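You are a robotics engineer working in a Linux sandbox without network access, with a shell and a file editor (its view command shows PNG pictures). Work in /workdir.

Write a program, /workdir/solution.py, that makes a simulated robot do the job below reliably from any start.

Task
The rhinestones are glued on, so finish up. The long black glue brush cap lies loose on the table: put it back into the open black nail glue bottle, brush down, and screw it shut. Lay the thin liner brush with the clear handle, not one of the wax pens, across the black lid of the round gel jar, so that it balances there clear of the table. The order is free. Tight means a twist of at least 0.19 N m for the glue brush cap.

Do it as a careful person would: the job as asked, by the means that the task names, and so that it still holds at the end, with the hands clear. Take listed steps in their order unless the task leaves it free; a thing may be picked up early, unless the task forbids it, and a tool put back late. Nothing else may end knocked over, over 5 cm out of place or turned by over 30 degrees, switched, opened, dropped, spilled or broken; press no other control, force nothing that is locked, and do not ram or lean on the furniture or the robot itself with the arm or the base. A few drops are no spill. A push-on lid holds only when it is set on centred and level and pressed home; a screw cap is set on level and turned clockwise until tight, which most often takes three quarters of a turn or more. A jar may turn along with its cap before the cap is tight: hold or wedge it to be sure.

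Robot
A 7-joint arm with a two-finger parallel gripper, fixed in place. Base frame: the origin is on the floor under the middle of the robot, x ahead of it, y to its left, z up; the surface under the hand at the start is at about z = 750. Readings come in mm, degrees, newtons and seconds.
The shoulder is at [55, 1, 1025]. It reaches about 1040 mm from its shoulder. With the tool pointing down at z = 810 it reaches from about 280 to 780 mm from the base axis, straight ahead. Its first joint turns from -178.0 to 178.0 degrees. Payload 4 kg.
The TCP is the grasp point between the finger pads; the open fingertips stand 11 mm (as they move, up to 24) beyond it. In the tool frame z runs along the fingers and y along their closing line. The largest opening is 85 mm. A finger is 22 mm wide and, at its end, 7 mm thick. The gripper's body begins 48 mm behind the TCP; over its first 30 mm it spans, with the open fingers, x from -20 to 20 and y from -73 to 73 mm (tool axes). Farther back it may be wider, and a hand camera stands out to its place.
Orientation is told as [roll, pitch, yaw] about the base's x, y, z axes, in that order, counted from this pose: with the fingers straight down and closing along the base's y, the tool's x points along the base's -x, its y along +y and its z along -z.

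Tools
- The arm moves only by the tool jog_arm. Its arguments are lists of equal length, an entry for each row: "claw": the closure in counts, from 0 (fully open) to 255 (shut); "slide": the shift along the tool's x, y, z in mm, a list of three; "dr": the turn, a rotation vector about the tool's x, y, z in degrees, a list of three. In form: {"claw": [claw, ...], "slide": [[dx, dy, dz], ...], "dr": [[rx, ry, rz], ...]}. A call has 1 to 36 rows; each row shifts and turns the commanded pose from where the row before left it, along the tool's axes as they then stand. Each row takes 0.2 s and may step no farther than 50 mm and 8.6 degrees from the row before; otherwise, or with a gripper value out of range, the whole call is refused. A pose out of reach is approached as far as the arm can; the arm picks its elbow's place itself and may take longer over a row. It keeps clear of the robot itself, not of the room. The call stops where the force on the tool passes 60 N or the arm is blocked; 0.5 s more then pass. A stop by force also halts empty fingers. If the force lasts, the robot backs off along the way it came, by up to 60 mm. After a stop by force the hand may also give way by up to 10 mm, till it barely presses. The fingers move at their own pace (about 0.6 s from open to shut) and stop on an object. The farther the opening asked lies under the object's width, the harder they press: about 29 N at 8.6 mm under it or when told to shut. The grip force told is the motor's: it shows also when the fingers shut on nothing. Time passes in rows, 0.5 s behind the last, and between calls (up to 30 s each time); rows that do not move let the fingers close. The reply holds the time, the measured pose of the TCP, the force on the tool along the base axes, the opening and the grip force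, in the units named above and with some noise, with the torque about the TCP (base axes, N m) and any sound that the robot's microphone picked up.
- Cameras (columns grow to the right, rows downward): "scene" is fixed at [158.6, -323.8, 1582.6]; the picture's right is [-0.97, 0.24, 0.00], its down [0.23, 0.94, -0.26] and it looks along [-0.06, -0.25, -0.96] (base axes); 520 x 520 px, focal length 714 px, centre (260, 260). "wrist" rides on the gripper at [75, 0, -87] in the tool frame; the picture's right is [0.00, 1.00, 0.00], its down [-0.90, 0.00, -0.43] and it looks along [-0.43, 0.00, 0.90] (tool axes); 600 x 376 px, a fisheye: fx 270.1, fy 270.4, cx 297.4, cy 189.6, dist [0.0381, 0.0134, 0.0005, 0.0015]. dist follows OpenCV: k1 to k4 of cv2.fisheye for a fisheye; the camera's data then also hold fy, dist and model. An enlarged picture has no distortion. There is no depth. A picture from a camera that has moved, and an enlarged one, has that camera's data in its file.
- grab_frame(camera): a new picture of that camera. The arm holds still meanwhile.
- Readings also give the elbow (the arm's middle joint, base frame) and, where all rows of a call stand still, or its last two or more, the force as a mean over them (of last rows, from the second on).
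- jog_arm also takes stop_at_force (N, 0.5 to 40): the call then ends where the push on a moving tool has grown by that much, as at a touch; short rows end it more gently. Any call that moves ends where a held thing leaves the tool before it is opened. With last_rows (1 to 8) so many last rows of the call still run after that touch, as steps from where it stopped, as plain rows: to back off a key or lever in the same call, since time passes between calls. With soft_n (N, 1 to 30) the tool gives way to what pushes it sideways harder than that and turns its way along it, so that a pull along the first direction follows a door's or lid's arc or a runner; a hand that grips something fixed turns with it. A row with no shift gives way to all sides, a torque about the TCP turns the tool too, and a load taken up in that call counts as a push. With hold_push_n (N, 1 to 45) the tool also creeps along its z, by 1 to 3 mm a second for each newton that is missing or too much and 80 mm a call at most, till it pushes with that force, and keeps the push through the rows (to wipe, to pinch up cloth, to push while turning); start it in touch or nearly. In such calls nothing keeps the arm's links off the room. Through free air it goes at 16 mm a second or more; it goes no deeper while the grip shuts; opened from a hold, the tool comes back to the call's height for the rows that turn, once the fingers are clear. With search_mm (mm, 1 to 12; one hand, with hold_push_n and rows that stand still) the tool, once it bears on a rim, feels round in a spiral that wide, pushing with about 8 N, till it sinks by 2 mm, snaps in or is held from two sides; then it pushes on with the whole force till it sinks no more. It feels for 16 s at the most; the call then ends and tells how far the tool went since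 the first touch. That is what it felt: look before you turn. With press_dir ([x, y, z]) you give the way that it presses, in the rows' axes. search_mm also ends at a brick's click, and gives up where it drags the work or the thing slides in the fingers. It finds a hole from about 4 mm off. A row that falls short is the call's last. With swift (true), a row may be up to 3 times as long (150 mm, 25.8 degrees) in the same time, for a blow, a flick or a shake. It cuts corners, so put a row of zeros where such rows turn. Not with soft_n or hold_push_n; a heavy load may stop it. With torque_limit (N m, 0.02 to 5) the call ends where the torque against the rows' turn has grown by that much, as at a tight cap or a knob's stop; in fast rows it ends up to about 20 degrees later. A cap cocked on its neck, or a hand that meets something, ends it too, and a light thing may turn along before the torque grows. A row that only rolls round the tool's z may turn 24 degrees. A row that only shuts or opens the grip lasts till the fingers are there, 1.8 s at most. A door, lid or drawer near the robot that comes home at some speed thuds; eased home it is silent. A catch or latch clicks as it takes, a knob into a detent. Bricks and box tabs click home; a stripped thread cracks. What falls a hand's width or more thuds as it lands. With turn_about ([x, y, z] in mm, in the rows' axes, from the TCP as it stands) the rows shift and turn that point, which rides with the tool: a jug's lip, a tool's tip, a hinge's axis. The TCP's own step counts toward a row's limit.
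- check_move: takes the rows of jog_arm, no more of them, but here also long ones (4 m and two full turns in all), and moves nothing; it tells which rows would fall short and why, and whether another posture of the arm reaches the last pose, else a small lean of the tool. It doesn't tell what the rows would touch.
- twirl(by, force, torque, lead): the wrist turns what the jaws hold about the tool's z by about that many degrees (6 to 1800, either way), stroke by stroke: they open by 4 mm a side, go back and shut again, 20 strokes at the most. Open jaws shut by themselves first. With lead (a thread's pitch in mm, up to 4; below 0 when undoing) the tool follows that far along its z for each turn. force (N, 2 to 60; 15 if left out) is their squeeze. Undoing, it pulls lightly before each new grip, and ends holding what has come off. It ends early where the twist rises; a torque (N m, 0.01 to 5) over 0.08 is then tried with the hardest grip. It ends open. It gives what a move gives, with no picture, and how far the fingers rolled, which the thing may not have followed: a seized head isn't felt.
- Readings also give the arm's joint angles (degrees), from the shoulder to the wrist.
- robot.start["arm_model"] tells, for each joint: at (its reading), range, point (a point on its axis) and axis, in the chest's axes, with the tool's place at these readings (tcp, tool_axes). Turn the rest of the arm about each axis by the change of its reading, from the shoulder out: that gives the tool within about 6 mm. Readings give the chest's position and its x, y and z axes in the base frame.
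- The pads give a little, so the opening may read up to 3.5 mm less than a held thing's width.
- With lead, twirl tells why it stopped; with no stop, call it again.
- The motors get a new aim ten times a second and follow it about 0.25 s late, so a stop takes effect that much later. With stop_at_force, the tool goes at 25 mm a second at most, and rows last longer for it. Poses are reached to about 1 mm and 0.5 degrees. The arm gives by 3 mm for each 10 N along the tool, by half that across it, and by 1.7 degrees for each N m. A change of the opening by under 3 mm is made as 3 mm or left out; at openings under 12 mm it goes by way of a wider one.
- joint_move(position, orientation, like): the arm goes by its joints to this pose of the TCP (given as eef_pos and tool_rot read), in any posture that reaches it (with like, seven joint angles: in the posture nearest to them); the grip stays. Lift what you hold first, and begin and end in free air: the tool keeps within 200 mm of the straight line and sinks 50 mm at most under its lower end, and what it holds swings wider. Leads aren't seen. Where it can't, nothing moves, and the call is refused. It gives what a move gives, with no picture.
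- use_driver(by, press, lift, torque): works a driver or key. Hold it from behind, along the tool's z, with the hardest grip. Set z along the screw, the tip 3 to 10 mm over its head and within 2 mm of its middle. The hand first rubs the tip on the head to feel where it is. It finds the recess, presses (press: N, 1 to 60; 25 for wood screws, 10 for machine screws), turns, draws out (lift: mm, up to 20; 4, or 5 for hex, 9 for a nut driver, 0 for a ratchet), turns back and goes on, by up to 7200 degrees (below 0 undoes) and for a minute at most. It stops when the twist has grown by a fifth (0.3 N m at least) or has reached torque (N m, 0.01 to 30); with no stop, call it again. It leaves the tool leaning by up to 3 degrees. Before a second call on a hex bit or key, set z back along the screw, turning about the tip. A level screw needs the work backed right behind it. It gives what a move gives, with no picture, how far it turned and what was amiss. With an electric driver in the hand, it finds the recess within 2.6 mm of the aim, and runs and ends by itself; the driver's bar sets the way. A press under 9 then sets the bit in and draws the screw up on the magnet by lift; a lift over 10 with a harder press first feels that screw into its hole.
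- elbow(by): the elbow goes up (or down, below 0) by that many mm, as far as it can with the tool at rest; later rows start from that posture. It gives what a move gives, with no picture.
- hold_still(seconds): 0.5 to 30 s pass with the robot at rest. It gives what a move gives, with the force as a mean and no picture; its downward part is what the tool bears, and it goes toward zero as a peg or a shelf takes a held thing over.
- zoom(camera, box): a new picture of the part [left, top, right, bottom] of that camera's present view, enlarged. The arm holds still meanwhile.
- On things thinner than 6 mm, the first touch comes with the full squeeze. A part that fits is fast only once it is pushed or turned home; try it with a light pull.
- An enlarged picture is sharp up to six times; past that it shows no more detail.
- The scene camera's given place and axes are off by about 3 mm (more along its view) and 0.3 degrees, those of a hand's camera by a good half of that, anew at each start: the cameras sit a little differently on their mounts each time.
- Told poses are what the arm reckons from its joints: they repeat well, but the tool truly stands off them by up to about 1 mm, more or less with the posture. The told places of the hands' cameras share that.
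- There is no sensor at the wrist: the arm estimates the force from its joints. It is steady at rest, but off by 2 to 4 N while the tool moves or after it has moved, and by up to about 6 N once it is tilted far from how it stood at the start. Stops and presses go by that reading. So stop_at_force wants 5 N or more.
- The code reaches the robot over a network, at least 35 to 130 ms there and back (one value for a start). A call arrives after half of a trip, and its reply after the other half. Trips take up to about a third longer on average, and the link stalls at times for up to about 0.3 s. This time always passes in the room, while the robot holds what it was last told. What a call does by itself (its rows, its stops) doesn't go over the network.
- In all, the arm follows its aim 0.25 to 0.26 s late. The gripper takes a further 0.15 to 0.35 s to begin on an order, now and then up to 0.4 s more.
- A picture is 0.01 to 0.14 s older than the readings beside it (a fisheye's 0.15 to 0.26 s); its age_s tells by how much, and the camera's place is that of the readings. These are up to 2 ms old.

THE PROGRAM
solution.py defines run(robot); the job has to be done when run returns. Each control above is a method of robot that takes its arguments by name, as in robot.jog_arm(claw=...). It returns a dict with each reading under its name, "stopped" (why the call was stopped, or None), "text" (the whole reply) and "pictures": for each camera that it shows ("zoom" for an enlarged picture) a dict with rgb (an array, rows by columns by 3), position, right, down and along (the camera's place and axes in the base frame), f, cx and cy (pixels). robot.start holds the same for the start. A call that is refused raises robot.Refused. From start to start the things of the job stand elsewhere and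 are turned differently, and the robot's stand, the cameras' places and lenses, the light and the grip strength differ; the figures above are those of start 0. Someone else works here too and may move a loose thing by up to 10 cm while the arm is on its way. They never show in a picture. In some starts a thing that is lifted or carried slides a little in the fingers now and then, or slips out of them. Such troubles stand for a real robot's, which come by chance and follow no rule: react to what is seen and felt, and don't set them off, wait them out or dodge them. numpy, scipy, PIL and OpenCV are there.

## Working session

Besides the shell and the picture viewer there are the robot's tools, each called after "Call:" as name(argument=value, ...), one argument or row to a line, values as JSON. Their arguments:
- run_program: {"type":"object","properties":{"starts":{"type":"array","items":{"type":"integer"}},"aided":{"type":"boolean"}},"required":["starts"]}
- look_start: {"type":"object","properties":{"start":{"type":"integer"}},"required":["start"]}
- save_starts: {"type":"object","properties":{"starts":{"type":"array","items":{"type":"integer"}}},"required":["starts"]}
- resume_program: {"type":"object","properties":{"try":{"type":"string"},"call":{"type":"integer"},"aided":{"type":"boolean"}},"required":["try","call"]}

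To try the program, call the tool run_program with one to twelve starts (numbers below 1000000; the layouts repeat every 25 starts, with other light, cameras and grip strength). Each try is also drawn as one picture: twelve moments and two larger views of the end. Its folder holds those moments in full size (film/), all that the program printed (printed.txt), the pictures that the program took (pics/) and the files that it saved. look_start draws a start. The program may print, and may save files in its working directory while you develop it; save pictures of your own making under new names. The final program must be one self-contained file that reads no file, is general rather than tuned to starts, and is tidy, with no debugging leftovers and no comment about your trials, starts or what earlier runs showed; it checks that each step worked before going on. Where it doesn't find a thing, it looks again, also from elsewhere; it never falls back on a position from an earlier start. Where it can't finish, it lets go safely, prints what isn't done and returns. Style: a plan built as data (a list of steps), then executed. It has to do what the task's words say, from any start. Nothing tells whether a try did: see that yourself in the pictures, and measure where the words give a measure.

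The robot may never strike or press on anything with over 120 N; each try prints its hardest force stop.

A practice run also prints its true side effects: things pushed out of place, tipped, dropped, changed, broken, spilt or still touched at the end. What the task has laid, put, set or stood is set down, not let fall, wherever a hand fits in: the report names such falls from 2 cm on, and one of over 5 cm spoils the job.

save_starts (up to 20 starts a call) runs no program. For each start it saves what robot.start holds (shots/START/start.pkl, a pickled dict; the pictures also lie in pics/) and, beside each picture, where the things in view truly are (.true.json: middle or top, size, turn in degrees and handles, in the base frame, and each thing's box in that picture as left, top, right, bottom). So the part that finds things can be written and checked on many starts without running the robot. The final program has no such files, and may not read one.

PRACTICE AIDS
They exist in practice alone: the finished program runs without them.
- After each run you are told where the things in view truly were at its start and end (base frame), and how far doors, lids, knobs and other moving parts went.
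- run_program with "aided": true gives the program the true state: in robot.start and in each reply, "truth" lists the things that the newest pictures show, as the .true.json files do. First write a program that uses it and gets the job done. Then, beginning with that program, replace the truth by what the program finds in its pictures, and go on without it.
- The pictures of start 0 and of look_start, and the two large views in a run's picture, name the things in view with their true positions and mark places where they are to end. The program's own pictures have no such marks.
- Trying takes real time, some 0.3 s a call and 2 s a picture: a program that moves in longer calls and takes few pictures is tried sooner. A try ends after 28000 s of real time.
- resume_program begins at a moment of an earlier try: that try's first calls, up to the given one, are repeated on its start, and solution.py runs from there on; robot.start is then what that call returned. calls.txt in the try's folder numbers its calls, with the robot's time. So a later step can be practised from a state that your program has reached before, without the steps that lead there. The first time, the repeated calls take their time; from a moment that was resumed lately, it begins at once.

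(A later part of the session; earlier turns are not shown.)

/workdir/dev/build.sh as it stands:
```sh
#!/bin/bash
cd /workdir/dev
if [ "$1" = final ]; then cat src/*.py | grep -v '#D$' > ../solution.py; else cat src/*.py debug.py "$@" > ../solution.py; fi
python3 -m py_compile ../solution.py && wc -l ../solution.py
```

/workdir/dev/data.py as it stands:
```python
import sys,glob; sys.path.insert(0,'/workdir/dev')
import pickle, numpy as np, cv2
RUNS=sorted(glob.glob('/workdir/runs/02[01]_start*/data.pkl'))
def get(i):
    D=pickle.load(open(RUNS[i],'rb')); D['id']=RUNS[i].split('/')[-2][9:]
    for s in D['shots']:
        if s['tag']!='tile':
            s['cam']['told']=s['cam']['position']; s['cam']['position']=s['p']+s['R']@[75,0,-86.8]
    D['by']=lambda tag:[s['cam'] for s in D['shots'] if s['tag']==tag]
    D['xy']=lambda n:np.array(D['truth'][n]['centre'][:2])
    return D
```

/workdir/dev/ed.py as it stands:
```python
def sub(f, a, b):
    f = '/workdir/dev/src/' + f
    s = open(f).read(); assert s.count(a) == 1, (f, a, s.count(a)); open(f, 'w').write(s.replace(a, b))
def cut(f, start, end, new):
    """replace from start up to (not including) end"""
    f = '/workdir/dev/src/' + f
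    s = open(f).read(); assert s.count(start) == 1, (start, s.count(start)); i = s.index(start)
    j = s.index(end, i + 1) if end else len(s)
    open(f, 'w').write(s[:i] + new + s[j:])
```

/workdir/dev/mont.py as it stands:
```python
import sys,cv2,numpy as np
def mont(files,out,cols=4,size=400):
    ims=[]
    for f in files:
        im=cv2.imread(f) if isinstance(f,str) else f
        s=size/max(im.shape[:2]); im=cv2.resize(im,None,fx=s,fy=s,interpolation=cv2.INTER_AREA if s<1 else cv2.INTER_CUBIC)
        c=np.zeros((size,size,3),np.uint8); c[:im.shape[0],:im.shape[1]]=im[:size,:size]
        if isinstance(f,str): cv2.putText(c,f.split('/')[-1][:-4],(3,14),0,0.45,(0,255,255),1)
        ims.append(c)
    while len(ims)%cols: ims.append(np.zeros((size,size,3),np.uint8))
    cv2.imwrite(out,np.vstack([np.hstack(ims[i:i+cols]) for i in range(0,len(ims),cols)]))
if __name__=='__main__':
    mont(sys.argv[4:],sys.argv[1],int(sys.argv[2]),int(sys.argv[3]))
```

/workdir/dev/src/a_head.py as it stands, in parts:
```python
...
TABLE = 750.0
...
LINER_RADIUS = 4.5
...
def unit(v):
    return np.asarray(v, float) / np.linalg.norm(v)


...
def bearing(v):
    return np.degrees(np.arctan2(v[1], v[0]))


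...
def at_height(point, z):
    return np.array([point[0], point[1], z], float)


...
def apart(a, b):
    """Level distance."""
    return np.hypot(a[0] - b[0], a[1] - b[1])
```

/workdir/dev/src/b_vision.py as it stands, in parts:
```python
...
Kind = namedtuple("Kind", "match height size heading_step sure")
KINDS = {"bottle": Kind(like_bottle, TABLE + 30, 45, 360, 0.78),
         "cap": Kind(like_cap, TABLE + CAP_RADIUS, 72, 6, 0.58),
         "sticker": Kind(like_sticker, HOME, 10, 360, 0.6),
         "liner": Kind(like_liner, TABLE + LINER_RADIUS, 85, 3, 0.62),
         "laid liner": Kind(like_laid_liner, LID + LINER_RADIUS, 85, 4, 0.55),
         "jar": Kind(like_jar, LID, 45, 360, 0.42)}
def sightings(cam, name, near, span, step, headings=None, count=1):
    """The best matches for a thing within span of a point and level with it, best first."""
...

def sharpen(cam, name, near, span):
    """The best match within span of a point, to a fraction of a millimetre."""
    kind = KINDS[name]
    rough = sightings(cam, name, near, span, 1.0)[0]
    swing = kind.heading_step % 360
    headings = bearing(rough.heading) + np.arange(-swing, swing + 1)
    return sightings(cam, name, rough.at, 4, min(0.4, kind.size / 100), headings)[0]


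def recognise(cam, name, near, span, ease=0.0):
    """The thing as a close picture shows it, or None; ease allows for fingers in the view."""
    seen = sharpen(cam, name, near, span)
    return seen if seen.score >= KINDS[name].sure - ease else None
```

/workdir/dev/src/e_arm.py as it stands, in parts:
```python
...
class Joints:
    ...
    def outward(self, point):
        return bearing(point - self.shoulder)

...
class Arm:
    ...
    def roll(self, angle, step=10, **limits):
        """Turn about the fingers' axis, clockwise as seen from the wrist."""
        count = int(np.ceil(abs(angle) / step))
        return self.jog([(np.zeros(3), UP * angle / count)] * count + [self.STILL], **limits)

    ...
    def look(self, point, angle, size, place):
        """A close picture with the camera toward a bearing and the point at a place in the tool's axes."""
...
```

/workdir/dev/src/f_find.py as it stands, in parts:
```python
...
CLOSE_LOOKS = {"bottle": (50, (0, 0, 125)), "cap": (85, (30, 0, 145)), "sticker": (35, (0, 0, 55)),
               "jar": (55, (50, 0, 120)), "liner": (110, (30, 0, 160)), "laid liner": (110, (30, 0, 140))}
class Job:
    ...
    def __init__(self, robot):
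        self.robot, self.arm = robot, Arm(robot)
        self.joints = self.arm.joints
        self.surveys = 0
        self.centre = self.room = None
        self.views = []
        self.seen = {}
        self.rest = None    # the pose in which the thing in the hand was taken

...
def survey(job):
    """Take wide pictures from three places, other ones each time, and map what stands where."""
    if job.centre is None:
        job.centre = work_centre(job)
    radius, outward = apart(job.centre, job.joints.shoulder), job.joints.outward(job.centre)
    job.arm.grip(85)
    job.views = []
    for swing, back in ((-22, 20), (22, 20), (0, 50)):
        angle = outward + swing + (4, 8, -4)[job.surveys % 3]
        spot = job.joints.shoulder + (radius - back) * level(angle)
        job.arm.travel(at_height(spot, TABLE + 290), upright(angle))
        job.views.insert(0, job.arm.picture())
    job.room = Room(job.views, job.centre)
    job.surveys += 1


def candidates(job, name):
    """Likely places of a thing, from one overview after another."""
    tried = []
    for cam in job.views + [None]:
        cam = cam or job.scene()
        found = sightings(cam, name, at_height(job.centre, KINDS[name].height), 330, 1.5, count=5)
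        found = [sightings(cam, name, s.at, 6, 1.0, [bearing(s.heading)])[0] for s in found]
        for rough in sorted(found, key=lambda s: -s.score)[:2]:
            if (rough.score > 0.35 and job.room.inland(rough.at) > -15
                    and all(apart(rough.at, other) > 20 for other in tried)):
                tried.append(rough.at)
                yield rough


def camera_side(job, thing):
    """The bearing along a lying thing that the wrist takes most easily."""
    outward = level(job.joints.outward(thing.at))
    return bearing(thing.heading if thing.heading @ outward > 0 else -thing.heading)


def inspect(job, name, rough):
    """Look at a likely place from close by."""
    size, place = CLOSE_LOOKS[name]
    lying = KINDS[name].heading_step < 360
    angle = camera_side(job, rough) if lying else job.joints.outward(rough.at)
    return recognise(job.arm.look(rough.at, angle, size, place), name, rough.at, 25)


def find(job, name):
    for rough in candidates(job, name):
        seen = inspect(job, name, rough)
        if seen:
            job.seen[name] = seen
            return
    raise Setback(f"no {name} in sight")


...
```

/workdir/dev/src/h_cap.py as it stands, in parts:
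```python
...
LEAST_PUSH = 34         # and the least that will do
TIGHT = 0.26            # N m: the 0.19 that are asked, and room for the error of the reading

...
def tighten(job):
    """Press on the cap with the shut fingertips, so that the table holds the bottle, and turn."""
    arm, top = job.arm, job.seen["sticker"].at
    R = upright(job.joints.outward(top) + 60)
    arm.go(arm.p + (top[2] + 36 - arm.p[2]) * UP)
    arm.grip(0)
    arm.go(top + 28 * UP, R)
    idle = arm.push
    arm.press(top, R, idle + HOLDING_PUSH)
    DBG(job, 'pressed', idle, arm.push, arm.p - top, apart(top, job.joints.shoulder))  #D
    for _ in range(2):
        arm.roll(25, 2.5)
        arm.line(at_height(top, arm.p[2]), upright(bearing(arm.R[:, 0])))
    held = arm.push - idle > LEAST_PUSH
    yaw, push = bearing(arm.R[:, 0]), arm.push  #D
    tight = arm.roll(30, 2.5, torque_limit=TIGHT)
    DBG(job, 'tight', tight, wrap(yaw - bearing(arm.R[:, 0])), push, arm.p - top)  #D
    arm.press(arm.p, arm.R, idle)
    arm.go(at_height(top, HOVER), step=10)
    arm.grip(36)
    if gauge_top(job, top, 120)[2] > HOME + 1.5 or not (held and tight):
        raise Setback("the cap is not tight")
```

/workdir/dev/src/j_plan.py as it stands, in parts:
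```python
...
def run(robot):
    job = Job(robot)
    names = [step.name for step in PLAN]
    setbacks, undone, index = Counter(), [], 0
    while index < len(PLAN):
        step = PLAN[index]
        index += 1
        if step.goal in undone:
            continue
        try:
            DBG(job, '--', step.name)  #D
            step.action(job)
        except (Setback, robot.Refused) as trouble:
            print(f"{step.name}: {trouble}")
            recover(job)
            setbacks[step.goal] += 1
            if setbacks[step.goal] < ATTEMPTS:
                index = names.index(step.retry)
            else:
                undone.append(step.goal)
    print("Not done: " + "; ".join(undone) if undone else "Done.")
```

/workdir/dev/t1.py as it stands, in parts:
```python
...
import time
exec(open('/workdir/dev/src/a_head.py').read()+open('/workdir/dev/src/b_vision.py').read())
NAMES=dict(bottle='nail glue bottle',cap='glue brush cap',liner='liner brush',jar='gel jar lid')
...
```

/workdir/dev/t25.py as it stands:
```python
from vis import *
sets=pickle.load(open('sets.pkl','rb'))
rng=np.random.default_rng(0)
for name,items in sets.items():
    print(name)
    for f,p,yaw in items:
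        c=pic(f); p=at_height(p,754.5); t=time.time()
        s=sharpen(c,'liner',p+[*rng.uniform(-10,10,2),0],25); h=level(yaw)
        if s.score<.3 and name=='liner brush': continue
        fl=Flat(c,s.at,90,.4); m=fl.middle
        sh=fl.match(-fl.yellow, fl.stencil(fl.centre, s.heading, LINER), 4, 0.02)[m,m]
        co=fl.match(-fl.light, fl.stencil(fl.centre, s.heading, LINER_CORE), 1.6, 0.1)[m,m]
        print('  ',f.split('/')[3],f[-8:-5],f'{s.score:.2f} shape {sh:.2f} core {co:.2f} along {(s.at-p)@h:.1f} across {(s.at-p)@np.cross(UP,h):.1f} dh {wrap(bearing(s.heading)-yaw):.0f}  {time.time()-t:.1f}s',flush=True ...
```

```bash
cd /workdir/dev && python3 - <<'EOF'
from ed import *
cut('b_vision.py', 'def sharpen', 'def recognise', '''def sharpen(cam, name, near, span):
    """The best match within span of a point, to a fraction of a millimetre."""
    kind = KINDS[name]
    rough = sightings(cam, name, near, span, 1.0)[0]
    swing = np.arange(-(kind.heading_step % 360), kind.heading_step % 360 + 1)
    if len(swing) > 1:
        either_way = bearing(rough.heading) + np.concatenate([swing, swing + 180])
        rough = sightings(cam, name, near, span + 5, 0.7, either_way)[0]
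    return sightings(cam, name, rough.at, 4, min(0.4, kind.size / 100), bearing(rough.heading) + swing / 2)[0]


''')
sub('b_vision.py', 'Kind(like_liner, TABLE + LINER_RADIUS, 85, 3, 0.62)', 'Kind(like_liner, TABLE + LINER_RADIUS, 85, 4, 0.54)')
EOF
sed -i 's/for f,p,yaw in items:/for f,p,yaw in items[::(1 if name[0]!="b" else 4)]:/' t25.py; python3 t25.py
```

```text
liner brush
   004_start0 014 0.65 shape 0.83 core 0.45 along -2.9 across -4.2 dh -0  2.5s
   019_start0 017 0.68 shape 0.88 core 0.42 along -3.1 across -1.8 dh -0  2.4s
   020_start40 027 0.75 shape 0.87 core 0.64 along 0.6 across 1.5 dh 0  2.5s
   020_start41 026 0.81 shape 0.91 core 0.74 along 2.5 across 0.0 dh -0  2.4s
   021_start42 026 0.81 shape 0.91 core 0.73 along -0.3 across -3.2 dh -0  2.4s
   021_start43 026 0.67 shape 0.91 core 0.33 along -1.9 across 1.8 dh 0  2.2s
   021_start44 026 0.70 shape 0.86 core 0.54 along -1.5 across -0.1 dh -0  2.4s
   021_start45 027 0.81 shape 0.90 core 0.75 along -1.5 across 0.2 dh -0  2.3s
   021_start46 026 0.76 shape 0.89 core 0.63 along -3.7 across -0.7 dh 0  2.4s
   021_start48 027 0.67 shape 0.92 core 0.31 along -2.1 across -0.8 dh -0  2.2s
   021_start49 026 0.76 shape 0.89 core 0.64 along 1.3 across -1.3 dh 0  2.4s
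   021_start52 026 0.75 shape 0.87 core 0.67 along 2.7 across 1.1 dh 0  2.4s
   021_start55 027 0.77 shape 0.92 core 0.60 along -1.6 across -0.2 dh 0  2.5s
   021_start57 026 0.63 shape 0.88 core 0.28 along -4.2 across 0.9 dh 0  2.6s
   021_start58 026 0.79 shape 0.91 core 0.67 along -0.5 across -3.4 dh -0  2.5s
   024_start0 201 0.74 shape 0.89 core 0.57 along 1.5 across -0.3 dh -0  2.4s
   027_start0 182 0.74 shape 0.89 core 0.58 along 1.6 across -0.2 dh -0  2.4s
   027_start3 187 0.82 shape 0.91 core 0.76 along -2.7 across 0.7 dh -0  2.4s
   027_start8 303 0.81 shape 0.91 core 0.74 along -1.8 across 1.8 dh -0  2.4s
   031_start1 197 0.81 shape 0.90 core 0.74 along -0.4 across -0.9 dh 0  2.4s
   031_start2 237 0.75 shape 0.86 core 0.69 along 1.0 across 1.6 dh 0  2.5s
   031_start4 197 0.82 shape 0.90 core 0.76 along 0.0 across -0.8 dh 0  2.3s
   031_start4 235 0.78 shape 0.90 core 0.68 along 1.5 across 0.5 dh 0  2.3s
   031_start8 275 0.81 shape 0.91 core 0.73 along -2.2 across 1.9 dh -0  2.3s
pearl wax pen
   006_start0 014 0.30 shape 0.55 core -0.14 along 9.5 across -0.0 dh 1  2.3s
   031_start4 204 0.36 shape 0.79 core -0.37 along 26.1 across -1.5 dh 0  2.3s
blue wax pen
   021_start55 027 0.36 shape 0.69 core -0.21 along -5.8 across -2.5 dh -180  2.3s
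   027_start3 187 0.43 shape 0.70 core 0.03 along -6.5 across 0.5 dh -180  2.5s
   031_start1 197 0.43 shape 0.69 core 0.06 along 18.2 across 1.4 dh 0  2.2s
   031_start4 200 0.45 shape 0.75 core 0.00 along -8.0 across 1.3 dh -180  2.3s
```

```bash
cd /workdir/dev && cat > t26.py <<'EOF'
from vis import *
for i in range(len(RUNS)):
    D=get(i); T=D['truth']; jar=np.array([*D['xy']('gel jar lid'),0]); sh=np.array([55,1,0])
    ctr=sh+np.clip(apart(jar,sh)-60,500,620)*unit(jar-sh); out=[]
    for cam in D['by']('wide')[::-1]:
        t=time.time()
        found=sightings(cam,'liner',at_height(ctr,754.5),330,1.5,count=5)
        found=[sightings(cam,'liner',s.at,6,1.0,[bearing(s.heading)])[0] for s in found]
        tag=lambda s: 'L' if apart(s.at,D['xy']('liner brush'))<12 else 'l' if apart(s.at,D['xy']('liner brush'))<40 else 'P' if apart(s.at,D['xy']('pearl wax pen'))<40 else 'B' if apart(s.at,D['xy']('blue wax pen'))<40 else '-'
        out.append(' '.join(f'{tag(s)}{s.score:.2f}' for s in sorted(found,key=lambda s:-s.score)[:3]))
    print(D['id'],' | '.join(out),round(time.time()-t,1),flush=True)
EOF
python3 t26.py
```

```text
40 L0.65 -0.50 B0.37 | L0.55 -0.41 B0.34 | l0.33 B0.33 P0.33 6.6
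41 L0.52 -0.43 B0.39 | L0.48 -0.38 B0.34 | l0.39 P0.35 l0.31 6.5
42 L0.54 -0.43 B0.40 | L0.47 -0.38 B0.34 | l0.46 L0.34 P0.33 6.7
43 L0.44 B0.38 -0.33 | L0.42 B0.34 P0.33 | L0.51 -0.43 P0.34 6.4
44 L0.51 -0.43 B0.41 | L0.51 -0.41 B0.35 | L0.45 -0.38 B0.35 6.4
45 L0.56 -0.47 -0.41 | L0.67 -0.57 -0.43 | L0.56 -0.48 -0.43 6.4
46 L0.57 -0.49 B0.40 | L0.47 -0.37 B0.35 | l0.43 l0.33 P0.32 6.5
48 L0.47 -0.34 P0.34 | L0.39 B0.33 P0.32 | L0.55 -0.41 P0.33 6.8
49 L0.59 -0.48 B0.39 | L0.51 -0.36 B0.35 | l0.40 P0.32 B0.32 6.6
52 L0.62 -0.45 P0.32 | L0.65 -0.50 -0.41 | L0.54 -0.44 -0.36 6.4
55 L0.52 -0.41 P0.35 | L0.40 B0.35 P0.34 | L0.72 -0.55 -0.38 6.8
57 L0.59 -0.40 -0.39 | L0.48 B0.37 -0.35 | L0.54 P0.34 B0.34 6.4
```

```bash
cd /workdir/dev && python3 - <<'EOF'
from ed import *
cut('f_find.py', 'def inspect', 'def find(', '''def inspect(job, name, rough):
    """Look at a likely place from close by, and once more if the thing is off the middle."""
    size, place = CLOSE_LOOKS[name]
    for _ in range(2):
        lying = KINDS[name].heading_step < 360
        angle = camera_side(job, rough) if lying else job.joints.outward(rough.at)
        cam = job.arm.look(rough.at, angle + (0, 40, -40)[job.setbacks % 3], size, place)
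        seen = recognise(cam, name, rough.at, 28)
        if not seen or apart(seen.at, rough.at) < 12:
            break
        rough = seen
    return seen


''')
sub('f_find.py', '        self.surveys = 0\n', '        self.setbacks = 0   # each one changes the places from which the hand looks\n')
sub('f_find.py', '(4, 8, -4)[job.surveys % 3]', '(4, 8, -4)[job.setbacks % 3]')
sub('f_find.py', '    job.surveys += 1\n', '')
sub('f_find.py', '"""Take wide pictures from three places, other ones each time, and map what stands where."""', '"""Take wide pictures from three places and map what stands where."""')
sub('f_find.py', 'rough.score > 0.35', 'rough.score > 0.33')
sub('j_plan.py', '''            setbacks[step.goal] += 1
''', '''            job.setbacks += 1
            setbacks[step.goal] += 1
''')
sub('h_cap.py', '''    tight = arm.roll(30, 2.5, torque_limit=TIGHT)
''', '''    tight = any(arm.roll(12, 2, torque_limit=TIGHT) for _ in range(3))
''')
sub('h_cap.py', 'TIGHT = 0.26 ', 'TIGHT = 0.22 ')
EOF
./build.sh
```

```text
1364 ../solution.py
```

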